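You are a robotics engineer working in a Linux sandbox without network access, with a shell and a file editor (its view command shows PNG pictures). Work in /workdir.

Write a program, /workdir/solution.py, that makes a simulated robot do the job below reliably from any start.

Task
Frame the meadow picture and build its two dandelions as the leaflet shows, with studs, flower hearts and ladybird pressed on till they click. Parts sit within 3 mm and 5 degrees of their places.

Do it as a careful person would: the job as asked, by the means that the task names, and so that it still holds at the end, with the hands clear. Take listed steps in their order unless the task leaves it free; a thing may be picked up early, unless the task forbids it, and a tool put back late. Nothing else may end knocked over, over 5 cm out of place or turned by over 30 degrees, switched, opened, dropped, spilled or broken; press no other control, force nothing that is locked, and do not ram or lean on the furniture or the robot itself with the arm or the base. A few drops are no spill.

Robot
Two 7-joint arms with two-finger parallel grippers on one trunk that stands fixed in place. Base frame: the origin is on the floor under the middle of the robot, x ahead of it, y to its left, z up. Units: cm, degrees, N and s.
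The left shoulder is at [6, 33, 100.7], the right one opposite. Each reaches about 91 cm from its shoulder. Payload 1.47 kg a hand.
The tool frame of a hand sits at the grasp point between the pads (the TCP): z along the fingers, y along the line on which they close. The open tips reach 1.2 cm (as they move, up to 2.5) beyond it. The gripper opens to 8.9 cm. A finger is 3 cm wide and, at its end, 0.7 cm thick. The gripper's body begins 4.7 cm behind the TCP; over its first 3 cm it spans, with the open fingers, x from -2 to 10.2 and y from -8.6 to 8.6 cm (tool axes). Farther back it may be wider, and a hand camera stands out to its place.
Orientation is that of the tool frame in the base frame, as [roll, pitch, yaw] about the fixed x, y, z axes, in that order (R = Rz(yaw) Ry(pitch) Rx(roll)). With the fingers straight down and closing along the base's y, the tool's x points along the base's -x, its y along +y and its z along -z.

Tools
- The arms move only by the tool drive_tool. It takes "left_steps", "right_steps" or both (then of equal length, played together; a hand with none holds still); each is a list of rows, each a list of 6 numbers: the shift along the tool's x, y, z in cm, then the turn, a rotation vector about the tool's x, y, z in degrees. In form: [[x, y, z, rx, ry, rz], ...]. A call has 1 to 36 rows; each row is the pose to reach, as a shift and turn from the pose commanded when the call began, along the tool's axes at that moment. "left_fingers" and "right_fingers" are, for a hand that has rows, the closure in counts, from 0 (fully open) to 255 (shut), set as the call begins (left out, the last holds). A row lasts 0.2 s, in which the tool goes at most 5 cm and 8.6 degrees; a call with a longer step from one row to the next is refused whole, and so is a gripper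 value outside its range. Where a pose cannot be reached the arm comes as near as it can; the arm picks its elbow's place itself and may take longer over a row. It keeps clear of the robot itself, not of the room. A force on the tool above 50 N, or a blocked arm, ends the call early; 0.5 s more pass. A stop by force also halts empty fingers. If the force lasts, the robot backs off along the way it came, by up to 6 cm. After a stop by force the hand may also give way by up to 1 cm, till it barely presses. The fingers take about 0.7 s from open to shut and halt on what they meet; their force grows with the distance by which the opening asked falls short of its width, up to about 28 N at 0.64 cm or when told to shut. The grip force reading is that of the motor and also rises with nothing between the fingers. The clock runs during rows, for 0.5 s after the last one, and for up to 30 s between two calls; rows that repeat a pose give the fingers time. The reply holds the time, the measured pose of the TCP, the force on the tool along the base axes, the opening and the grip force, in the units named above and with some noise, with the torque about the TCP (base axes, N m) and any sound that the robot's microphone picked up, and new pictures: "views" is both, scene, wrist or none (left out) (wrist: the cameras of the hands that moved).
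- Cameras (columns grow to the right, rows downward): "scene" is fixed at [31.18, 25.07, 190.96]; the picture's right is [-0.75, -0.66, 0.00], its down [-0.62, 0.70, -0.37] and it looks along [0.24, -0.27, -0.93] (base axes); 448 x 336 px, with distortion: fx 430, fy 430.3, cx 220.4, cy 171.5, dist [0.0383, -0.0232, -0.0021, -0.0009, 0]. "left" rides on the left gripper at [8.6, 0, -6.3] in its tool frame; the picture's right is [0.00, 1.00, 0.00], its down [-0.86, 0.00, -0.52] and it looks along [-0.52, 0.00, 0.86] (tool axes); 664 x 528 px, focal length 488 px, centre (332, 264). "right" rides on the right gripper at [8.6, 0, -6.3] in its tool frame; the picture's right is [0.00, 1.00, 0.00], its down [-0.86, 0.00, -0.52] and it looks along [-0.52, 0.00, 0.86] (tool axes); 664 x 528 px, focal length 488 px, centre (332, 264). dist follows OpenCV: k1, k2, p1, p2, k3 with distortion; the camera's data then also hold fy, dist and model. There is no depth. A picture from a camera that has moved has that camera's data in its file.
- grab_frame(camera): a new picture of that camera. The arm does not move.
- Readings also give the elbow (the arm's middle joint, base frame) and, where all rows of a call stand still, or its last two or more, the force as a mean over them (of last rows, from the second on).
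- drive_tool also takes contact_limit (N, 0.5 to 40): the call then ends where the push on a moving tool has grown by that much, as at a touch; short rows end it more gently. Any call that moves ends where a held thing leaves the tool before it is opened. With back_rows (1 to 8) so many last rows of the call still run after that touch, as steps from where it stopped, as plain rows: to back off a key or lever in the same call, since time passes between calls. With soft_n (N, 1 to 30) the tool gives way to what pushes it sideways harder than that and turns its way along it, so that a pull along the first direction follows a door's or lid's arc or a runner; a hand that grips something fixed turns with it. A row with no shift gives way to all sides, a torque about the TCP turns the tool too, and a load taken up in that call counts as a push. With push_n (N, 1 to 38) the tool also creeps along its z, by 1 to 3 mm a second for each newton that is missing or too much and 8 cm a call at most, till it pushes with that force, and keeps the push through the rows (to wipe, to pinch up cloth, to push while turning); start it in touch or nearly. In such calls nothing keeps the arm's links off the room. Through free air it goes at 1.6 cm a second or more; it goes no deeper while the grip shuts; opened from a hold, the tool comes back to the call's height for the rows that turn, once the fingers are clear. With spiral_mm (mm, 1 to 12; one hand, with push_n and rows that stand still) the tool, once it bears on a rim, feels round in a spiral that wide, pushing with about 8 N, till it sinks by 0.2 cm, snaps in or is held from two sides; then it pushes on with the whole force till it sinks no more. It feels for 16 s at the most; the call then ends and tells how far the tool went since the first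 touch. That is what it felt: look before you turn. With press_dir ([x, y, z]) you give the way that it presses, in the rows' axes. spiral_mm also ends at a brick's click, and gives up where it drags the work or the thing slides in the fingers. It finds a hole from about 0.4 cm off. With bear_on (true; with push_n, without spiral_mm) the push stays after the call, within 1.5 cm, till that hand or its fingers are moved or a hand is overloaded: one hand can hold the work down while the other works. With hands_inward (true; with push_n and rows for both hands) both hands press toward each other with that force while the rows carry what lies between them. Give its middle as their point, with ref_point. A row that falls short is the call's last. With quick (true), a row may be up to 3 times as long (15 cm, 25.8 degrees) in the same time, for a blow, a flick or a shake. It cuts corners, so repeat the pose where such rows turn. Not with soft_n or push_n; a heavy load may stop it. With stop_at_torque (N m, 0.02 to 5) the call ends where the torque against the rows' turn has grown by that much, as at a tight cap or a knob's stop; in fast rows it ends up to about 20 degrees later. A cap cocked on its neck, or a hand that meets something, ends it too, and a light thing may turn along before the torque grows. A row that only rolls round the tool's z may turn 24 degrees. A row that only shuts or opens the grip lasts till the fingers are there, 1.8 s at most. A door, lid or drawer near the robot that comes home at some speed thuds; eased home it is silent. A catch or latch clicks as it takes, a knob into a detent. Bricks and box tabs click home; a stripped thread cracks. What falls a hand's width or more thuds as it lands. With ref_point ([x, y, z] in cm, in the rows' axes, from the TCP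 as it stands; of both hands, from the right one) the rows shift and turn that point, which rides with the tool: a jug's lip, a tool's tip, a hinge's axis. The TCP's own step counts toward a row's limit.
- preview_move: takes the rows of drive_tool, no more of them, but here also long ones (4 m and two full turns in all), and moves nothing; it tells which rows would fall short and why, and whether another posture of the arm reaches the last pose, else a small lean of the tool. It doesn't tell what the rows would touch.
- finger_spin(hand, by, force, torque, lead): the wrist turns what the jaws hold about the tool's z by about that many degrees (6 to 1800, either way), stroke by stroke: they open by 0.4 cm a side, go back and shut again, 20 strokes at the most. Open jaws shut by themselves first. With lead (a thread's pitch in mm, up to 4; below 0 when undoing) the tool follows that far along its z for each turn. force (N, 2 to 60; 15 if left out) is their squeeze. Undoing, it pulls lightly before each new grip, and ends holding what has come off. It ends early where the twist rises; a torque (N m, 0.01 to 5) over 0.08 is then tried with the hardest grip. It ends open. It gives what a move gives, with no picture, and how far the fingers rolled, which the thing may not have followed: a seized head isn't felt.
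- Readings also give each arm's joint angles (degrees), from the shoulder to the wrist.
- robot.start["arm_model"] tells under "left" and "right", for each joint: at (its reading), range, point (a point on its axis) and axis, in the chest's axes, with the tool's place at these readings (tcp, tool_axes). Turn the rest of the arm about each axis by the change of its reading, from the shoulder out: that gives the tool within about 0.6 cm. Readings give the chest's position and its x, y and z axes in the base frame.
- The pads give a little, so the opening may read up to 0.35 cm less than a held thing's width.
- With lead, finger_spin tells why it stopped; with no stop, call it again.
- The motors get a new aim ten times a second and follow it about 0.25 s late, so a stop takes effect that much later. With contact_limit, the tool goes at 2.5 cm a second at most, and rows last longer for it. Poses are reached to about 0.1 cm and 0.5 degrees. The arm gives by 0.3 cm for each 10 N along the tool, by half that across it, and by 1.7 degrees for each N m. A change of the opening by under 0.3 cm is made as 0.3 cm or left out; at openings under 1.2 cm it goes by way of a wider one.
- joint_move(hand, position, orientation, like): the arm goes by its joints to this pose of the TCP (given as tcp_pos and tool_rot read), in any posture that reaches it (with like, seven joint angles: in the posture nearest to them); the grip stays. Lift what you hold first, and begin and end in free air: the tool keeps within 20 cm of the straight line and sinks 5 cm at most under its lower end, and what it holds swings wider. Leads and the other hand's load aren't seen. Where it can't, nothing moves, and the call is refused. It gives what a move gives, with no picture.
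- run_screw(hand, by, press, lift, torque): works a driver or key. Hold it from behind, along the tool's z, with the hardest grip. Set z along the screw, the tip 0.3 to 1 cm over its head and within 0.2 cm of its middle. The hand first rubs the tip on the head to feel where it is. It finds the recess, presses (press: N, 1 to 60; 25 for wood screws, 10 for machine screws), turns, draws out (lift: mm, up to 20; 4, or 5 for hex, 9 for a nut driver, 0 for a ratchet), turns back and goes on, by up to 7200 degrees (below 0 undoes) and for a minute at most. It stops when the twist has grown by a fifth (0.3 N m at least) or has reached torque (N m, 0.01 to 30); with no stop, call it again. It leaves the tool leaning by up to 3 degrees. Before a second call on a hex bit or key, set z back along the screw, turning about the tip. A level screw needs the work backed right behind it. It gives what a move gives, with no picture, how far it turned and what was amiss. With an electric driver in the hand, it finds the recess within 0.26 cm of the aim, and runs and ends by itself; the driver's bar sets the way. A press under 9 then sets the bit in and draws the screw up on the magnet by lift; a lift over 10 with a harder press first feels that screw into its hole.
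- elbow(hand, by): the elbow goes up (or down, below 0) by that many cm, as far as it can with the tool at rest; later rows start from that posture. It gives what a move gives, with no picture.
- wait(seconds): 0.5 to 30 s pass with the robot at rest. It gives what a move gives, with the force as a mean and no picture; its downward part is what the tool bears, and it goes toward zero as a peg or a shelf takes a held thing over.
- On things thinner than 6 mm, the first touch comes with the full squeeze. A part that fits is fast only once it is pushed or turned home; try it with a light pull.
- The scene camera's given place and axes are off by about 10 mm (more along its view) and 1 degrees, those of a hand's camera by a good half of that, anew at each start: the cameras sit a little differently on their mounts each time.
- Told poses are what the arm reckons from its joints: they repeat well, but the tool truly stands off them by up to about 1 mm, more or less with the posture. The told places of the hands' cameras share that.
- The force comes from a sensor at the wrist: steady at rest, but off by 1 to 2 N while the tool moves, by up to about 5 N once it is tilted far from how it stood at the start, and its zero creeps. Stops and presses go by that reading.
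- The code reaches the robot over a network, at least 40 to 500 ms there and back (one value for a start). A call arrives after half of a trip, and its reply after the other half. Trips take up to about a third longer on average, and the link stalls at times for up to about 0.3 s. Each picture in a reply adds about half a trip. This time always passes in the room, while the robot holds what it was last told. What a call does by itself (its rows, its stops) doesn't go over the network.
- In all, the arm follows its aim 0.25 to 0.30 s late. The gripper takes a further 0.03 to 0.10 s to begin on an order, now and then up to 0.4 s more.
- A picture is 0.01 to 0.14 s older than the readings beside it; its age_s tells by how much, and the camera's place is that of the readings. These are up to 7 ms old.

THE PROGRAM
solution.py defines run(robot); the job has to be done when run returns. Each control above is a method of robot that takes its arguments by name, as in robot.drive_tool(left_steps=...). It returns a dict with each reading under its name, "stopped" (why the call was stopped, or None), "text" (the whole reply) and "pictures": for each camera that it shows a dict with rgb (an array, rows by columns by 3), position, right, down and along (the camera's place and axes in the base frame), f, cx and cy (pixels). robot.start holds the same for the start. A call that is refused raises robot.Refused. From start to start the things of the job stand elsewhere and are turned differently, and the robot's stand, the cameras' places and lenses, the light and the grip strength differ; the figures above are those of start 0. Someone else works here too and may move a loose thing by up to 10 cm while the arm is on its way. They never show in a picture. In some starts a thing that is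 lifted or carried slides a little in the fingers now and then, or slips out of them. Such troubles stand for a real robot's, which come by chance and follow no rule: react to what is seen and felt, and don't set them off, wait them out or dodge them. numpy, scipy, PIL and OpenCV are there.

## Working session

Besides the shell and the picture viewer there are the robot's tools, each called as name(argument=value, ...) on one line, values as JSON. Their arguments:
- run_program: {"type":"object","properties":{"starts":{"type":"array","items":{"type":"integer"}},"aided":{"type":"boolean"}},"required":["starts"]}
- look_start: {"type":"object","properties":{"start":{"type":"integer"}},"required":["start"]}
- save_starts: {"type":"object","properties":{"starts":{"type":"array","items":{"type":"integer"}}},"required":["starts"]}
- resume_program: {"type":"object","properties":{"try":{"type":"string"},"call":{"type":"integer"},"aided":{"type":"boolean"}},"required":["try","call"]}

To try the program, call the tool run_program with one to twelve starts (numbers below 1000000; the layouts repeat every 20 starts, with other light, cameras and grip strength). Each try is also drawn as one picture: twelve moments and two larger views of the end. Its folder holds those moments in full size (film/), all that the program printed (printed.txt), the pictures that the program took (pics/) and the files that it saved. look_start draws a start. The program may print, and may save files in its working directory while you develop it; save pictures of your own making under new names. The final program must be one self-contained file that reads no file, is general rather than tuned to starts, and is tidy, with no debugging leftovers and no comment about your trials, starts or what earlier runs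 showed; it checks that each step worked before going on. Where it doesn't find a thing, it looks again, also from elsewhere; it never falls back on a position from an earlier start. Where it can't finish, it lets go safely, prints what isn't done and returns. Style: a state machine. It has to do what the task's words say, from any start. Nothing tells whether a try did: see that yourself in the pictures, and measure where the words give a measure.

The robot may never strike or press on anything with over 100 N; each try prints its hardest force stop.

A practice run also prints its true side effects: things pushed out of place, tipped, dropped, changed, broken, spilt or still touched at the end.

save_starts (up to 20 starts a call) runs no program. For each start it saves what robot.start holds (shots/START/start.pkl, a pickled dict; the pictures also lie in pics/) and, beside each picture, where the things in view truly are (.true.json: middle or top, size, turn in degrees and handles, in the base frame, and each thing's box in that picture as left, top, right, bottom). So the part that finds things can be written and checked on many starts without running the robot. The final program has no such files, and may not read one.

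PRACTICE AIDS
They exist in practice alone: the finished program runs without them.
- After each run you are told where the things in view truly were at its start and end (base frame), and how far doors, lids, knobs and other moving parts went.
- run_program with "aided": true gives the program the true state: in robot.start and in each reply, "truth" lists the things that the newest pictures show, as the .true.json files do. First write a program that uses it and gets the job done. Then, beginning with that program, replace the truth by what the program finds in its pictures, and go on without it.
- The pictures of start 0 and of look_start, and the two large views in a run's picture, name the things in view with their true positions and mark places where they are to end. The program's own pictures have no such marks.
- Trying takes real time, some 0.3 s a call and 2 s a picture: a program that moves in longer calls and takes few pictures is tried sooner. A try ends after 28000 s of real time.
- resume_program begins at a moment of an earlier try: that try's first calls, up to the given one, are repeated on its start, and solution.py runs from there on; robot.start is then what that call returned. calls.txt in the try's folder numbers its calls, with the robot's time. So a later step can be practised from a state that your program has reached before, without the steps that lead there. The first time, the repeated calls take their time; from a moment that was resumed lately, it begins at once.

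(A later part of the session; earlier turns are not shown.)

```bash
cd /workdir; ls; wc -l src/*.py; ls runs | tail -30; cat dev/mk.sh; cat dev/run_dev.py
```

```text
__pycache__
dev
pics
runs
shots
solution.py
src
src_old1
src_old2
start0
v
  164 src/a_geometry.py
  132 src/b_kit.py
  380 src/c_view.py
  225 src/d_hand.py
  230 src/e_scene.py
  216 src/f_plan.py
  493 src/g_job.py
    4 src/h_dev.py
 1844 total
012_start12
013_start12
014_start0
015_start0
016_start0
017_start0
018_start0
019_start0
020_start0
021_start0
021_start1
021_start3
022_start0
022_start1
022_start2
022_start4
022_start5
022_start6
023_start0
023_start10
023_start11
023_start12
023_start13
023_start14
023_start15
023_start2
023_start3
023_start7
023_start8
023_start9
#!/bin/bash
cd /workdir
cat src/[a-y]_*.py > dev/lib.py
if [ -n "$1" ]; then cat dev/lib.py "$1" > solution.py; fi
python3 -m py_compile solution.py


import pickle,time,sys,traceback
T0=time.time(); REC=[]; N=[0]; JOB=[None]
def fmt(a):
    if isinstance(a,str) or a is None or isinstance(a,(bool,np.bool_)): return str(a)
    return str(np.round(np.asarray(a,float),2).tolist())
import builtins
LOG=open('log.txt','w',buffering=1)
def quiet(*a,**k): builtins.print(*a,file=LOG)
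def print(*a,**k): builtins.print(*a,f'[call {N[0]} pic {len(REC)}]'); quiet(*a)
def log(*a):
    quiet('   ',*[fmt(x) for x in a])
    if a[0] in('LOST','spiral'): builtins.print('   ',*[fmt(x) for x in a],JOB[0].plan.part.kind.name,f'[call {N[0]} pic {len(REC)}]')
def debug(view,items,cover=[]):
    im=(255*(view.rgb/255.)**.75).astype(np.uint8)
    for k,(shape,pose) in enumerate(items):
        p,n=view.contour(shape,pose,cover if k else [],900)
        for u in view.project(p)[::2]: cv2.circle(im,tuple(np.rint(u*16).astype(int)),6,(255,0,255),-1,cv2.LINE_AA,4)
    cv2.imwrite(f'dbg_{len(REC)-1:03d}.jpg',im[...,::-1])
class Spy:
    def __init__(s,r): s.r=r; s.start=r.start; s.Refused=r.Refused; s.t=0
    def __getattr__(s,n):
        def f(**k):
            N[0]+=1; rep=getattr(s.r,n)(**k); s.t=rep.get('t',s.t)
            st=rep.get('stopped')
            if rep.get('truth') and rep.get('pictures'): TRUTH.append((len(REC),rep['truth']))
            extra=[x for x in rep if not x.startswith(('left_','right_','chest')) and x not in ('stopped','text','t','pictures','truth','stops so far','taken') and not x.startswith(('stopped','hardest')) and 'joints allow' not in x and x!='heard' or (x=='heard' and rep[x]!='snap')]
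            if (st and 'as was asked' not in st) or extra: (quiet if 'spiral_mm' in k else print)('    #',N[0],n,str(st)[:160],[(x,rep[x]) for x in extra])
            return rep
        return f
_look=Hand.look
def look(s):
    v=_look(s); j=JOB[0]; sc=j.scene
    REC.append(dict(hand=s.name,mount=s.mount,err=s.camera_error,rgb=v.rgb,told=v.told,width=v.width,f=v.focal,state=j.now,board=sc and sc.board,mounted=sc and len(sc.mounted),colour=s.table_colour,grip=j.plan.grip if j.holding else None,kind=j.plan.part.kind.name if j.plan else None,loose=sc and [(p.kind.name,p.pose) for p in sc.loose]))
    return v
Hand.look=look
def save(job):
    sc=job.scene
    d=dict(hands=[(h.camera_error,h.table_colour,h.aim,h.mount,h.table) for h in job.hands],hand=job.hands.index(job.hand),board=sc.board,home=sc.home,ground=np.packbits(sc.ground),loose=[(p.kind.name,p.pose) for p in sc.loose],mounted=len(sc.mounted))
    pickle.dump(d,open(f'ck_{N[0]}.pkl','wb'))
def restore(job,blob):
    d=pickle.loads(blob); K={k.name:k for k in KINDS}
    for h,(e,c,a,m,t) in zip(job.hands,d['hands']): h.camera_error,h.table_colour,h.aim,h.mount,h.table,h.doubt=e,c,a,m,t,0
    job.hand=job.hands[d['hand']]; sc=job.scene=Scene(d['home']); sc.board=d['board']; sc.ground=np.unpackbits(d['ground']).reshape(FINE.shape)>0
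    sc.loose=[Part(K[n],p,None,Counter({K[n]:1})) for n,p in d['loose']]; sc.mounted=LEAFLET[:d['mounted']]
    job.calibrated=True; job.find_board=lambda: State.CHOOSE
RESUME=None
TRUTH=[]
def things(t): return t['things'] if isinstance(t,dict) else t
def verdict(robot,job):
    T=[]
    try:
        if job.holding or job.steps: print('VERDICT FAIL unfinished'); return
        for p,d in (((0,0,0),42),((-3.6,-7,2),18),((0,0,0),42)):
            job.look_at(apply(job.scene.board,p),d,job.hand.mirrored(300)); T+=things(TRUTH[-1][1])
    except Exception as e: print('verdict look',e)
    b=[t for t in T if t['name']=='meadow picture']
    if not b: print('VERDICT no board'); return
    c=[t['centre'][:2] for t in T if t['name']=='corner stud']; c=np.unique(c,axis=0)
    yaw=b[0]['yaw']+90
    if len(c)==4: c=c[np.argsort(c[:,1])]; yaw=bearing(c[2:].mean(0)-c[:2].mean(0))-90
    B=flat((*b[0]['centre'][:2],74),yaw); bad=[]; o=99
    for st in LEAFLET:
        want=apply(B@st.seat,Z*st.kind.height/2); t=min(T,key=lambda t:norm(t['centre']-want)); d=t['centre']-want
        if norm(d[:2])>.3 or abs(d[2])>.11 or abs(max(t['size'][:2])-st.kind.length)>.15: bad.append((str(st),t['name'],d.round(2).tolist()))
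        if st.kind is LADYBIRD: o=wrap(t['yaw']-b[0]['yaw'])
    b0=next((t for _,tt in [(0,robot.start['truth'])]+TRUTH for t in things(tt) if t['name']=='meadow picture'))
    print('VERDICT','OK' if not bad and abs(o)<5 else 'FAIL',bad[:4],'ladybird',o,'board moved',(np.array(b[0]['centre'])-b0['centre']).round(1).tolist(),b[0]['yaw']-b0['yaw'])
def run(robot):
    spy=Spy(robot)
    if RESUME:
        spy.start=dict(pickle.loads(RESUME[2]),**{k:v for k,v in robot.start.items() if k!='pictures'}); N[0]=RESUME[0]
    job=JOB[0]=Job(spy)
    if RESUME: restore(job,RESUME[1])
    else: pickle.dump({'arm_model':robot.start['arm_model'],'pictures':{n:{k:v for k,v in p.items() if k!='rgb'} for n,p in robot.start['pictures'].items()}},open('start.pkl','wb'))
    for st in State:
        name=st.name.lower()
        if hasattr(job,name):
            def wrapd(f=getattr(job,name),name=name):
                job.now=name; p=job.plan
                if name=='choose': save(job)
                if name=='pick': quiet(f"PICK {p.part.kind.name} {at(p.part.pose)[:2].round(1)} {p.hand.name} wind {p.hand.wind(p.pick):.0f} lean {norm(lean_of(p.pick@FINGERS_DOWN)):.0f} cost {p.cost:.1f} spot {None if p.spot is None else at(p.spot)[:2]} | call {N[0]} pic {len(REC)} t {spy.t:.0f} real {time.time()-T0:.0f}")
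                elif name not in('choose','check','align','insert','press'): (print if name in('search','set_aside','retake','refind_board','find_lost') else quiet)(name.upper(),f'| call {N[0]} pic {len(REC)} t {spy.t:.0f}',fmt(at(job.destination)-at(job.scene.board)) if name=='slide' else [k.name for k in job.scene.missing()] if name=='search' else '')
                return f()
            setattr(job,name,wrapd)
    try: job.run()
    except Exception: print(traceback.format_exc())
    if 'truth' in robot.start: verdict(robot,job)
    print('END calls',N[0],'pics',len(REC),'t',spy.t,'real',round(time.time()-T0))
    pickle.dump(dict(truth=TRUTH,views=REC,ground=job.scene and job.scene.ground),open('rec.pkl','wb'))
```

```bash
cd /workdir; cat src/a_geometry.py src/b_kit.py
```

```text
"""Frame the meadow picture and build its two dandelions (units: cm, degrees, N).

Each hand calibrates its camera on the picture board and maps the table. Then every
part is found, picked, measured in the fingers together with its peg, set on and checked.
"""
from collections import Counter
from contextlib import suppress
from dataclasses import dataclass, field
from enum import Enum, auto
from functools import cache, cached_property
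from itertools import islice, product, takewhile

import cv2
import numpy as np
from numpy.linalg import inv, norm
from scipy.ndimage import gaussian_filter1d
from scipy.spatial import ConvexHull
from scipy.spatial.transform import Rotation


# ---------------------------------------------------------------- geometry

X, Y, Z = np.eye(3)
FINGERS_DOWN = np.diag([-1.0, 1.0, -1.0, 1.0])


def frame(place=(0, 0, 0), turn=(0, 0, 0)):
    """A pose from a place and a rotation vector."""
    pose = np.eye(4)
    pose[:3, :3] = Rotation.from_rotvec(turn, degrees=True).as_matrix()
    pose[:3, 3] = place
    return pose


def flat(place, yaw=0.0):
    return frame(place, Z * yaw)


def apply(pose, points):
    return np.asarray(points, float) @ pose[:3, :3].T + pose[:3, 3]


def at(pose):
    return pose[:3, 3]


def shifted(pose, by):
    return frame(by) @ pose


def placed(pose, place):
    return shifted(pose, np.asarray(place) - at(pose))


def turn_of(pose):
    return Rotation.from_matrix(pose[:3, :3]).as_rotvec(degrees=True)


def bearing(vector):
    return np.degrees(np.arctan2(vector[1], vector[0]))


def wrap(angle, period=360.0):
    return (angle + period / 2) % period - period / 2


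def lean_of(pose):
    """The shortest turn that takes the vertical to the pose's z axis."""
    axis = np.cross(Z, pose[:3, 2])
    angle = np.degrees(np.arctan2(norm(axis), pose[2, 2]))
    return angle * (axis / norm(axis) if norm(axis) > 1e-9 else Y)


def yaw_of(pose):
    return bearing((frame(turn=-lean_of(pose)) @ pose)[:2, 0])


def tool_pose(place, yaw, lean=(0, 0, 0)):
    """Fingers down, the camera looking toward yaw; then the whole hand leant."""
    return frame(place, lean) @ flat((0, 0, 0), yaw) @ FINGERS_DOWN


def circle(radius, z, middle=(0, 0), corners=32):
    angle = np.linspace(0, 2 * np.pi, corners + 1)
    return np.c_[middle[0] + radius * np.cos(angle), middle[1] + radius * np.sin(angle),
                 np.full(corners + 1, z)]


class Solid:
    """A convex body that knows its outline and what it hides."""

    def __init__(self, points):
        self.points = points = np.asarray(points, float)
        hull = ConvexHull(points)
        self.planes = np.unique(hull.equations.round(4), axis=0)
        self.middle = (points.min(0) + points.max(0)) / 2
        self.radius = norm(points - self.middle, axis=1).max()
        face, corner = np.divmod(np.arange(hull.simplices.size), 3)
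        other = hull.neighbors[face, corner]
        bend = np.sum(hull.equations[face, :3] * hull.equations[other, :3], axis=1)
        keep = (face < other) & (bend < 1 - 1e-6)
        face, corner, other = face[keep], corner[keep], other[keep]
        self.ends = np.stack([points[hull.simplices[face, (corner + k) % 3]] for k in (1, 2)], 1)
        self.faces = np.stack([hull.equations[face], hull.equations[other]], 1)
        self.sharp = bend[keep] < 0.1

    def edges(self, eye):
        front = self.faces @ np.r_[eye, 1] > 0
        return self.ends[(front[:, 0] != front[:, 1]) | (self.sharp & front[:, 0])]

    def hides(self, points, eye, grow):
        ray = eye - points
        ray /= norm(ray, axis=1)[:, None]
        near = norm(np.cross(self.middle - points, ray), axis=1) < self.radius + 2 * abs(grow)
        height = points[near] @ self.planes[:, :3].T + self.planes[:, 3] - grow
        rate = ray[near] @ self.planes[:, :3].T + 1e-12
        enters = np.where(rate < 0, -height / rate, -np.inf).max(1, initial=0.05)
        leaves = np.where(rate > 0, -height / rate, np.inf).min(1, initial=np.inf)
        near[near] = enters < leaves
        return near


def box(x, y, z):
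    return Solid(list(product(x, y, z)))


def turned(profile, middle=(0, 0), corners=32):
    return Solid(np.vstack([circle(r, z, middle, corners)[:-1] for r, z in profile]))


def lattice(ranges, step):
    axes = [np.linspace(a, b, int(np.ceil(abs(b - a) / step)) + 1) for a, b in ranges]
    return np.array(list(product(*axes)))


@dataclass
class Shape:
    """What a thing looks like."""
    solids: list = field(default_factory=list)    # bodies with a clean outline
    marks: list = field(default_factory=list)     # lines on their upper side
    ragged: list = field(default_factory=list)    # bodies that only hide
    blanks: list = field(default_factory=list)    # points at which it shows no edge

    def __add__(self, other):
        return Shape(self.solids + other.solids, self.marks + other.marks,
                     self.ragged + other.ragged)

    def moved(self, pose):
        return Shape([Solid(apply(pose, s.points)) for s in self.solids],
                     [apply(pose, mark) for mark in self.marks],
                     [Solid(apply(pose, s.points)) for s in self.ragged])

    @cached_property
    def points(self):
        return np.vstack([solid.points for solid in self.solids + self.ragged])

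    def edges(self, eye):
        found = [solid.edges(eye) for solid in self.solids]
        found += [np.stack([m[:-1], m[1:]], 1) for m in self.marks if eye[2] > m[0, 2]]
        return np.vstack(found) if found else np.zeros((0, 2, 3))

    def cover(self, pose, grow=-0.01):
        return [(solid, pose, grow) for solid in self.solids + self.ragged]



# ---------------------------------------------------------------- the kit

SLAB_TOP, PANEL_TOP, LAYER, PEG_STUB = 1.2, 1.7, 0.9, 0.85
FRAME_TOP = SLAB_TOP + 2 * LAYER
CORNERS = [(-8.7, -11.7), (8.7, -11.7), (-8.7, 11.7), (8.7, 11.7)]
LEFT_FLOWER, RIGHT_FLOWER, LADYBIRD_PEG = (2.2, 5.2), (3.0, -3.0), (-3.6, -7.0)


def peg(middle, foot, seat):
    top = seat + PEG_STUB
    return turned([(0.29, foot), (0.29, top - 0.13), (0.2, top)], middle, 16)


PEGS = Shape([peg(LADYBIRD_PEG, PANEL_TOP, PANEL_TOP)]
             + [peg(m, SLAB_TOP, FRAME_TOP) for m in CORNERS]
             + [peg(m, PANEL_TOP, PANEL_TOP + 3 * LAYER) for m in (LEFT_FLOWER, RIGHT_FLOWER)])
BOARD = Shape([box((-9.97, 9.97), (-12.97, 12.97), (0, SLAB_TOP)),
               box((-7.18, 7.18), (-10.18, 10.18), (SLAB_TOP, PANEL_TOP))] + PEGS.solids)


@dataclass(eq=False)
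class Kind:
    """A kind of part. Its origin is the middle of its underside, its x along its length."""
    name: str
    shape: Shape
    skin: np.ndarray     # points on its upper side
    tint: tuple          # its colour against the table's, as View.tints gives it
    width: float
    height: float
    length: float
    period: float        # the turn after which it is alike again; 0 if it is round
    clicks: bool = False
    holes: tuple = ((0, 0, 0),)    # where the pegs go in

    @property
    def is_rail(self):
        return self.length > self.width

    def likeness(self, tints):
        spread = (0.22, 0.27, 0.5) if self.is_rail else (0.08 + 0.15 * abs(self.tint[0]), 0.22, 0.4)
        return np.exp(-0.5 * np.sum(((tints - self.tint) / spread) ** 2, axis=-1))

    def alike(self, pose):
        """The poses that the part can't be told from."""
        return [pose @ flat((0, 0, 0), turn) for turn in np.arange(0, 360, self.period or 15)]


def rail(name, length, tongue):
    hole, top = length / 2 - 1.3, 2 * LAYER
    body = hole - 1.37
    solids = [box((-body, body), (-1.29, 1.29), (0, top))]
    solids += [box((s * body, s * length / 2), (-1.29, 1.29), tongue) for s in (1, -1)]
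    marks = [circle(0.405, tongue[1], (s * hole, 0)) for s in (1, -1)]
    skin = lattice([(-hole + 1.5, hole - 1.5), (-0.7, 0.7), (top, top)], 1.4)
    return Kind(name, Shape(solids, marks), skin, (0.6, 0.6, -0.6), 2.6, top, length, 180,
                holes=((hole, 0, tongue[0]), (-hole, 0, tongue[0])))


def ring(name, width, tint):
    body = turned([(width / 2, 0), (width / 2, 0.55), (0.8, LAYER)])
    skin = np.vstack([circle(share * width, 0.75, corners=20) for share in (0.26, 0.36)])
    shape = Shape([], [circle(0.368, LAYER)], [body], list(circle(0.75, LAYER, corners=16)))
    return Kind(name, shape, skin, tint, width, LAYER, width, 0)


def cap(name, width, wall, height, tint, period=0):
    arc = np.radians(np.arange(0, 90, 14.5))
    dome = zip(width / 2 * np.cos(arc), wall + (height - wall) * np.sin(arc))
    body = turned([(width / 2 - 0.08, 0), (width / 2, 0.08), *dome])
    skin = np.vstack([circle(share * width, wall, corners=20) for share in (0.15, 0.32)])
    return Kind(name, Shape([body]), skin, tint, width, height, width, period, clicks=True)


LONG_RAIL = rail("long rail", 26, (0, LAYER))
SHORT_RAIL = rail("short rail", 20, (LAYER, 2 * LAYER))
CALYX = ring("calyx", 5.5, (-0.11, 0.27, -0.25))
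YELLOW_RING = ring("yellow wide ring", 4.7, (0.35, 0.19, 0.2))
WHITE_RING = ring("white wide ring", 4.7, (0.23, 0.98, 0.3))
ORANGE_RING = ring("orange small ring", 3.3, (0.57, 0.27, 0.0))
GREY_RING = ring("grey small ring", 3.3, (0.22, 0.98, 0.0))
STUD = cap("stud", 1.9, 0.92, 1.406, (0.5, 0.19, -0.15))
YELLOW_HEART = cap("yellow heart", 2.0, 1.03, 1.48, (0.35, 0.15, 0.2))
BROWN_HEART = cap("brown heart", 2.0, 1.03, 1.485, (0.55, 0.47, -0.72))
LADYBIRD = cap("ladybird", 2.2, 1.0, 1.585, (1.75, 0.58, -1.25), 360)
LADYBIRD.shape.ragged.append(turned([(0.45, 0.05), (0.45, 0.85)], (1.0, 0), 12))


@dataclass(eq=False)
class Step:
    """A part's seat on the board, as the leaflet shows it."""
    kind: Kind
    seat: np.ndarray
    where: str

    def __str__(self):
        return f"{self.kind.name} ({self.where})"

    @cached_property
    def pegs(self):
        return Shape([min(PEGS.solids, key=lambda solid: norm(solid.middle[:2] - hole[:2]))
                      for hole in apply(self.seat, self.kind.holes)])

    @property
    def depth(self):
        """How far the part sinks from the peg's tip to its seat."""
        return self.pegs.points[:, 2].max() - apply(self.seat, self.kind.holes[0])[2]

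    @cached_property
    def shape(self):
        return self.kind.shape.moved(self.seat)


def flower_steps(layer, left, right):
    z = PANEL_TOP + layer * LAYER
    return [Step(left, flat((*LEFT_FLOWER, z)), "left flower"),
            Step(right, flat((*RIGHT_FLOWER, z)), "right flower")]


LEAFLET = ([Step(LONG_RAIL, flat((-8.7, 0, SLAB_TOP), 90), "near side"),
            Step(LONG_RAIL, flat((8.7, 0, SLAB_TOP), 90), "far side"),
            Step(SHORT_RAIL, flat((0, -11.7, SLAB_TOP)), "right side"),
            Step(SHORT_RAIL, flat((0, 11.7, SLAB_TOP)), "left side")]
           + [Step(STUD, flat((*corner, FRAME_TOP)), where + " corner") for corner, where
              in zip(CORNERS, ("near right", "far right", "near left", "far left"))]
           + flower_steps(0, CALYX, CALYX)
           + flower_steps(1, YELLOW_RING, WHITE_RING)
           + flower_steps(2, ORANGE_RING, GREY_RING)
           + flower_steps(3, YELLOW_HEART, BROWN_HEART)
           + [Step(LADYBIRD, flat((*LADYBIRD_PEG, PANEL_TOP), -90), "meadow")])
KINDS = list(dict.fromkeys(step.kind for step in LEAFLET))
```

```bash
cd /workdir; cat src/c_view.py
```

```text
# ---------------------------------------------------------------- pictures

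class View:
    """A hand camera's picture, with the poses of camera and tool."""

    def __init__(self, hand, picture):
        self.hand, self.width = hand, hand.width
        self.rgb = np.asarray(picture["rgb"], np.uint8)
        self.size = np.array(self.rgb.shape[1::-1])
        self.focal, self.centre = picture["f"], np.array([picture["cx"], picture["cy"]])
        self.tool = placed(camera_pose(picture) @ inv(hand.mount), at(hand.pose))
        self.told = self.tool @ hand.mount

    @property
    def pose(self):
        return self.told @ self.hand.camera_error

    def project(self, points):
        seen = apply(inv(self.pose), points)
        return seen[..., :2] / np.maximum(seen[..., 2:], 0.1) * self.focal + self.centre

    def inside(self, pixels, border=4):
        return ((pixels > border) & (pixels < self.size - 1 - border)).all(-1)

    @cached_property
    def smooth(self):
        return cv2.GaussianBlur(self.rgb.astype(np.float32), None, 1.0)

    @cached_property
    def tints(self):
        """The colours against those of the table nearby."""
        logs = np.log(self.smooth + 8)
        base = np.log(self.hand.table_colour + 8)
        for _ in range(2):
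            bare = is_bare(tint(logs - base))
            base = np.median(logs[bare], axis=0) if bare.any() else base
        sums = np.dstack([logs * bare[..., None], bare]).astype(np.float32)[::4, ::4]
        sums = cv2.GaussianBlur(sums, None, 12) + 0.02 * np.r_[base, 1] * (bare.mean() + 0.01)
        sums = cv2.resize(sums, tuple(self.size))
        return tint(logs - sums[..., :3] / sums[..., 3:])

    def share(self, test, points, cover):
        """The mean of a test of the tints at the shown ones of these points; NaN if few are."""
        pixels = self.project(points[self.shows(points, cover)])
        return test(sample(self.tints, pixels[None])).mean() if len(pixels) > 3 else np.nan

    def fingers(self):
        return finger_shape(self.width).cover(self.tool, 0.12 + self.hand.doubt)

    def shows(self, points, cover):
        """Which points are in the picture and behind neither the fingers nor the cover."""
        seen = self.inside(self.project(points))
        for solid, pose, grow in self.fingers() + cover:
            back = inv(pose)
            seen[seen] = ~solid.hides(apply(back, points[seen]), apply(back, at(self.pose)), grow)
        return seen

    def contour(self, shape, pose, cover, count=500):
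        """Points on the visible edges of a shape, and the edges' normals in the picture."""
        ends = apply(pose, shape.edges(apply(inv(pose), at(self.pose))))
        ends = ends[(apply(inv(self.pose), ends)[..., 2] > 1).any(1)]
        along = np.diff(self.project(ends), axis=1)[:, 0]
        length = np.clip(norm(along, axis=1), 1e-6, 1200)
        run = np.r_[0, np.cumsum(length)]
        spacing = np.clip(run[-1] / count, 1.5, 6)
        stops = np.arange(spacing / 2, run[-1], spacing)
        edge = np.searchsorted(run, stops) - 1
        share = ((stops - run[edge]) / length[edge])[:, None]
        points = ends[edge, 0] * (1 - share) + ends[edge, 1] * share
        step = ends[edge, 1] - ends[edge, 0]
        along = self.project(points + 1e-3 * step) - self.project(points)
        normals = along[:, ::-1] * (-1, 1) / (norm(along, axis=1)[:, None] + 1e-12)
        seen = self.shows(points, shape.cover(pose) + cover)
        return points[seen], normals[seen]

    def flow(self, points, twists, origin):
        """How the points' pixels move for one unit of each twist (shift, turn) about origin."""
        spin = np.radians(twists[:, 3:])
        moves = twists[:, None, :3] + np.cross(spin[:, None], points - origin)
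        return (self.project(points + 1e-3 * moves) - self.project(points)) * 1e3

    @cached_property
    def edge_fields(self):
        """Structure tensors of the colour gradient against the local brightness, by blur."""
        fields = {}
        for blur in (3, 1.5):
            image = cv2.GaussianBlur(self.rgb.astype(np.float32), None, blur)
            level = cv2.GaussianBlur(image, None, 4) + 14
            dv, du = [g * blur / level for g in np.gradient(image, axis=(0, 1))]
            fields[blur] = np.stack([du * du, du * dv, dv * dv], -1).sum(2)
        return fields

    def nearest_edges(self, pixels, normals, reach):
        """The offset along each normal to the likeliest edge, and whether there is one."""
        if not len(pixels):
            return np.zeros(0), np.zeros(0, bool)
        offsets = np.arange(-reach - 3, reach + 3.01, 0.5)
        line = pixels[:, None] + offsets[:, None] * normals[:, None]
        aside = (normals[:, ::-1] * (1, -1))[:, None]
        profile = np.mean([sample(self.rgb, line + k * aside) for k in (-1.5, 0, 1.5)], axis=0)
        slope = 2 * gaussian_filter1d(profile, 1.8, axis=1, order=1)
        strength = norm(slope / (profile.mean(1, keepdims=True) + 14), axis=2)
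        before, here, after = strength[:, 5:-7], strength[:, 6:-6], strength[:, 7:-5]
        peak = (here >= before) & (here > after) & (here > 0.025)
        best = (peak * np.sqrt(here) * np.exp(-(offsets[6:-6] / reach) ** 2)).argmax(1)
        before, here, after, peak = (a[np.arange(len(best)), best]
                                     for a in (before, here, after, peak))
        between = 0.25 * (before - after) / np.minimum(before - 2 * here + after, -1e-9)
        return np.where(peak, offsets[6:-6][best] + between, 0), peak


def sample(image, pixels):
    return cv2.remap(image.astype(np.float32), pixels.astype(np.float32), None, cv2.INTER_LINEAR,
                     borderMode=cv2.BORDER_REPLICATE)


def tint(logs):
    """Redness, blueness and lightness from the logarithm of a ratio of colours."""
    red, green, blue = np.moveaxis(logs, -1, 0)
    return np.stack([red - green, np.exp(blue - green), green], -1)


def is_bare(tints):
    """Where the tints are those of the table, lit or in shadow."""
    red, blue, light = np.moveaxis(tints, -1, 0)
    dark = np.clip(-light, 0, 1)
    return ((red > -0.3) & (red < 0.1 + 0.08 * dark) & (light > -1.3)
            & (blue > 0.85 - 0.35 * dark) & (blue < 1.3))


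def camera_pose(picture):
    axes = np.c_[picture["right"], picture["down"], picture["along"]]
    return frame(picture["position"], Rotation.from_matrix(axes).as_rotvec(degrees=True))


def freedoms(shifts=(), turns=(), pivot=(0, 0, 0)):
    """Twists, each as long as the doubt along it."""
    return np.array([np.r_[s, 0, 0, 0] for s in shifts]
                    + [np.r_[np.cross(pivot, np.radians(t)), t] for t in turns])


def twisted(pose, twist, origin):
    return frame(origin + twist[:3], twist[3:]) @ frame(-origin) @ pose


def search(view, shape, pose, free, cover):
    """Coarse fit: the pose within the freedoms whose contour lies best on the picture's edges."""
    points, normals = view.contour(shape, pose, cover)
    if len(points) < 8:
        return pose
    every = len(points) // 300 + 1
    blanks = apply(pose, np.reshape(shape.blanks, (-1, 3)))
    points = np.vstack([points[::every], blanks])
    nu, nv = np.vstack([normals[::every], np.zeros((len(blanks), 2))]).T
    edge = np.hypot(nu, nv) > 0
    weights = np.where(edge, 1 / edge.sum(), -0.7 / max(len(blanks), 1))
    pixels, flow = view.project(points), view.flow(points, free, at(pose))
    chance = np.random.default_rng(0)
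    parents = np.zeros((1, len(free)))
    for spread, blur, count in ((1.1, 3, 2500), (0.35, 3, 1200), (0.15, 1.5, 1200), (0.05, 1.5, 600)):
        trials = np.vstack([parents, parents[chance.integers(len(parents), size=count)]
                            + spread * chance.normal(size=(count, len(free)))])
        u, v = np.moveaxis(np.rint(pixels + np.tensordot(trials, flow, 1)).astype(int)
                           .clip(0, view.size - 1), -1, 0)
        uu, uv, vv = np.moveaxis(view.edge_fields[blur][v, u], -1, 0)
        across = np.maximum(uu * nu * nu + 2 * uv * nu * nv + vv * nv * nv, 0)
        along = np.sqrt(np.maximum(uu + vv - across, 0))
        strength = np.where(edge, np.maximum(np.sqrt(across) - along, 0), along)
        score = strength / (strength + 0.08) @ weights - 0.004 * (trials ** 2).sum(1)
        parents = trials[np.argsort(-score)[:12]]
    return twisted(pose, parents[0] @ free, at(pose))


def edge_rows(view, shape, pose, cover, reach):
    """The contour's points, normals, offsets to the picture's edges and robust weights."""
    points, normals = view.contour(shape, pose, cover)
    offsets, found = view.nearest_edges(view.project(points), normals, reach)
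    return points, normals, offsets, found / (1 + (2.5 * offsets / reach) ** 2) ** 2


def refine(view, shape, pose, free, cover, reaches=(5, 3, 2, 2), expected=None):
    """Fine fit. Gives the pose and the share of its contour that lies on edges."""
    expected = pose if expected is None else expected
    origin = at(expected)
    change = pose @ inv(expected)
    amounts = np.r_[apply(change, origin) - origin, turn_of(change)] @ np.linalg.pinv(free)
    for reach in reaches:
        points, normals, offsets, weights = edge_rows(view, shape, pose, cover, reach)
        if len(points) < 8:
            return pose, 0.0
        rates = np.sum(view.flow(points, free, at(pose)) * normals, axis=2)
        weights = weights * 8 / np.sqrt(len(points)) / reach ** 2 * 4
        amounts += np.linalg.solve(rates * weights @ rates.T + np.eye(len(free)),
                                   rates @ (weights * offsets) - amounts)
        pose = twisted(expected, amounts @ free, origin)
    return pose, float(np.mean((weights > 0) & (np.abs(offsets) < 1.3)))


def fit(view, shape, pose, free, cover, reaches=(5, 3, 2, 2)):
    return refine(view, shape, search(view, shape, pose, free, cover), free, cover, reaches, pose)


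def fit_camera(hand, views, board, table_known):
    """Fits the hand camera's mounting and the board's pose to all views at once."""
    ways = freedoms([X, Y, Z * (0.001 if table_known else 3)], [Z])
    doubt = np.array([0.6, 0.6, 1.3, 0.7, 0.7, 0.7])
    loose = freedoms([X * 0.9, Y * 0.9, Z * 0.9], [Z * 0.7])
    matches = [refine(v, BOARD, search(v, BOARD, board, loose, []), freedoms(np.eye(3), np.eye(3)),
                      [], (6, 4, 3, 2)) for v in views]
    good = [(v, inv(v.pose) @ pose) for v, (pose, support) in zip(views, matches) if support > 0.55]
    sights = []
    for view, seen in good:
        pose = view.pose @ seen
        points, normals, offsets, weights = edge_rows(view, BOARD, pose, [], 2)
        sights.append((view, apply(inv(pose), points), normals,
                       np.sum(view.project(points) * normals, axis=1) + offsets, weights))
    for _ in range(6):
        error = np.r_[at(hand.camera_error), turn_of(hand.camera_error)]
        stiffness = np.r_[1 / doubt ** 2, np.ones(4)]
        matrix, vector = np.diag(stiffness), -stiffness * np.r_[error, np.zeros(4)]
        for view, points, normals, lines, weights in sights:
            points = apply(board, points)
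            axes = view.pose[:3, :3].T
            flow = np.vstack([-view.flow(points, freedoms(axes, axes), at(view.pose)),
                              view.flow(points, ways, at(board))])
            rates = np.sum(flow * normals, axis=2)
            matrix += rates * weights @ rates.T
            vector += rates @ (weights * (lines - np.sum(view.project(points) * normals, axis=1)))
        step = np.linalg.solve(matrix, vector)
        hand.camera_error = hand.camera_error @ frame(step[:3], step[3:6])
        board = twisted(board, step[6:] @ ways, at(board))
    misses = [np.average(np.abs(lines - np.sum(view.project(apply(board, points)) * normals, 1)),
                         weights=weights) for view, points, normals, lines, weights in sights]
    log("cal", misses, at(board), yaw_of(board), at(hand.camera_error))
    if len(misses) < len(views) - 1 or max(misses) > 1.2:
        raise Trouble("the pictures of the board don't agree")
    return board


def ladybird_facing(view, pose):
    """The ladybird's pose, turned so that its seam, spots and head lie as in the picture."""
    arc, angle = np.radians(np.arange(5, 80, 6))[:, None], np.radians(np.arange(360))
    x, y = 1.1 * np.cos(arc) * np.cos(angle), 1.1 * np.cos(arc) * np.sin(angle)
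    z = np.broadcast_to(1 + 0.57 * np.sin(arc), x.shape)
    spots = np.minimum(np.hypot(abs(x) - 0.36, abs(y) - 0.5), np.hypot(x, abs(y) - 0.97) + (z < 1.1))
    black = (spots < 0.17) | (abs(y) < 0.045)
    points = apply(pose, np.dstack([x, y, z]))
    normals = np.dstack([x, y, (z - 1) * (1.1 / 0.57) ** 2]) @ pose[:3, :3].T
    rays = at(view.pose) - points
    facing = np.sum(normals * rays, axis=2) / norm(normals, axis=2) / norm(rays, axis=2)
    seen = (facing > 0.3) & view.shows(points.reshape(-1, 3), []).reshape(x.shape)
    if seen.sum() < 100:
        return pose
    red = sample(view.rgb[..., 0], view.project(points))
    dark = np.clip(1 - red / (np.median(red[seen]) + 1), 0, 1)
    weights = seen * facing * np.cos(arc) * (dark - 0.35)
    pose = pose @ flat((0, 0, 0), max(range(-90, 90),
                                      key=lambda k: np.sum(weights * np.roll(black, k, axis=1))))
    eye = apply(inv(pose), at(view.pose))
    if abs(eye[0]) < abs(eye[1]):
        return pose
    near_end = lattice([(1.1 * np.sign(eye[0]),) * 2, (-0.25, 0.25), (0.5, 0.7)], 0.1)
    end, body = (np.median(sample(view.tints[..., 0], view.project(p[None])))
                 for p in (apply(pose, near_end), points[seen]))
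    return pose if (end < 0.55 * body) == (eye[0] > 0) else pose @ flat((0, 0, 0), 180)


def held_pose(view, kind, grip):
    """The held part's pose, which may have slid or pivoted between the pads; or None."""
    pose, side = view.tool @ grip, view.tool[:3, 1]
    ray = at(view.tool) - at(view.pose)
    ray, across = ray / norm(ray), np.cross(ray, side) / norm(ray)
    if kind.is_rail:
        free = freedoms([pose[:3, 0] * 0.3, side * 0.15, pose[:3, 2] * 0.15],
                        [side * 3, pose[:3, 2] * 0.4, pose[:3, 0] * 0.5], at(view.tool) - at(pose))
    else:
        free = freedoms([across * 0.3, side * 0.06, ray * (0.1 if kind.clicks else 0.02)], [side / 2])
    for _ in range(2):
        pose, support = fit(view, kind.shape, pose, free, [])
        log("grip", support, at(inv(view.tool) @ pose) - at(grip), turn_of(inv(view.tool @ grip) @ pose))
        if support > 0.8:
            break
    if support < 0.6:
        return None
    if kind.is_rail:
        return refine(view, Shape(marks=kind.shape.marks), pose, freedoms([pose[:3, 0] * 0.05]), [], (3, 2))[0]
    return ladybird_facing(view, pose) if kind is LADYBIRD else pose


# ---------------------------------------------------------------- maps

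class Grid:
    """The table's plane as an array: rows along x, columns along y."""
    CORNER, SPAN = np.array([14.0, -85.0]), (100, 160)

    def __init__(self, per_cm):
        self.per_cm = per_cm
        self.shape = tuple(int(s * per_cm) for s in self.SPAN)
        self.xy = self.place(np.moveaxis(np.indices(self.shape), 0, -1))

    def place(self, cells):
        return self.CORNER + np.asarray(cells) / self.per_cm

    def cells(self, points):
        cells = np.rint((np.asarray(points)[..., :2] - self.CORNER) * self.per_cm).astype(int)
        return cells.clip(0, np.array(self.shape) - 1)

    def read(self, array, points):
        cells = self.cells(points)
        return array[cells[..., 0], cells[..., 1]]

    def stamp(self, points, margin=0.0):
        """The cells under the points' convex hull, or within the margin of it."""
        mask = np.zeros(self.shape, np.uint8)
        outline = cv2.convexHull(np.ascontiguousarray(self.cells(points)[:, ::-1], np.int32))
        cv2.polylines(mask, [outline], True, 1, max(1, round(2 * margin * self.per_cm)))
        return cv2.fillConvexPoly(mask, outline, 1) > 0

    def disc(self, radius, size=0):
        reach = int(np.ceil(max(radius, size) * self.per_cm))
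        return np.hypot(*np.indices((2 * reach + 1,) * 2) - reach) <= radius * self.per_cm + 0.1

    def oblong(self, half, yaw, size):
        reach = int(size * self.per_cm)
        x, y = (np.indices((2 * reach + 1,) * 2) - reach) / self.per_cm
        c, s = np.cos(np.radians(yaw)), np.sin(np.radians(yaw))
        return (np.abs(x * c + y * s) <= half[0]) & (np.abs(y * c - x * s) <= half[1])

    def morph(self, array, operation, radius):
        return cv2.morphologyEx(array.astype(np.float32), operation,
                                self.disc(radius).astype(np.uint8)).astype(array.dtype)

    def from_above(self, view, z, cover=()):
        """The pixel of each cell on the level z, and whether the view shows it."""
        pixels = view.project(np.dstack([self.xy, np.full(self.shape, z)]))
        clear = np.ones(view.rgb.shape[:2], np.uint8)
        for things, margin in ((view.fingers(), 4 + 50 * view.hand.doubt), (cover, 2)):
            for solid, pose, _ in things:
                outline = view.project(apply(pose, solid.points)).clip(-5000, 5000)
                cv2.fillConvexPoly(clear, cv2.convexHull(outline.astype(np.int32)), 0)
            clear = cv2.erode(clear, np.ones((3, 3)), iterations=int(margin))
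        return pixels, view.inside(pixels, 2) & (sample(clear, pixels) > 0.5)


COARSE, FINE = Grid(2), Grid(4)


def mean_under(values, seen, kernel, least):
    """The mean of the seen values under a kernel, NaN where too little of it is seen."""
    kernel = kernel.astype(np.float32) / kernel.sum()
    total, share = np.moveaxis(cv2.filter2D(np.dstack([values * seen, seen]).astype(np.float32), -1,
                                            kernel, borderType=cv2.BORDER_CONSTANT), -1, 0)
    return np.where(share > least, total / np.maximum(share, least), np.nan)


def spot_board(view, shape, levels, cover):
    """The board's pose by its warm-coloured border, checked on its edges; or None."""
    best = (0.2, None)
    for z in levels:
        pixels, seen = COARSE.from_above(view, z + PANEL_TOP, cover)
        if seen.sum() < 1000:
            continue
        colours = sample(view.smooth, pixels)
        warmth = (colours[..., 0] - colours[..., 2]) / np.median(colours[seen][:, 1])
        for yaw in range(-30, 31, 5):
            outer, edge, window, core = (COARSE.oblong((10 + d, 13 + d), yaw, 19)
                                         for d in (1.6, 0, -2.7, -4.3))
            score = np.nan_to_num(mean_under(warmth, seen, edge & ~window, 0.7) - np.maximum(
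                mean_under(warmth, seen, outer & ~edge, 0.5),
                mean_under(warmth, seen, window & ~core, 0.7)))
            cell = np.unravel_index(score.argmax(), score.shape)
            if score[cell] > best[0]:
                best = (score[cell], flat(np.r_[COARSE.place(cell), z], yaw))
    if best[1] is None:
        return None
    free = freedoms([X * 0.6, Y * 0.6, (at(best[1]) - at(view.pose)) * 0.05], [Z * 2.5])
    pose = fit(view, shape, best[1], free, cover)[0]
    pose, support = refine(view, shape, pose, np.vstack([free, freedoms(turns=[X, Y])]), cover)
    return flat(at(pose), yaw_of(pose)) if support > 0.6 else None
```

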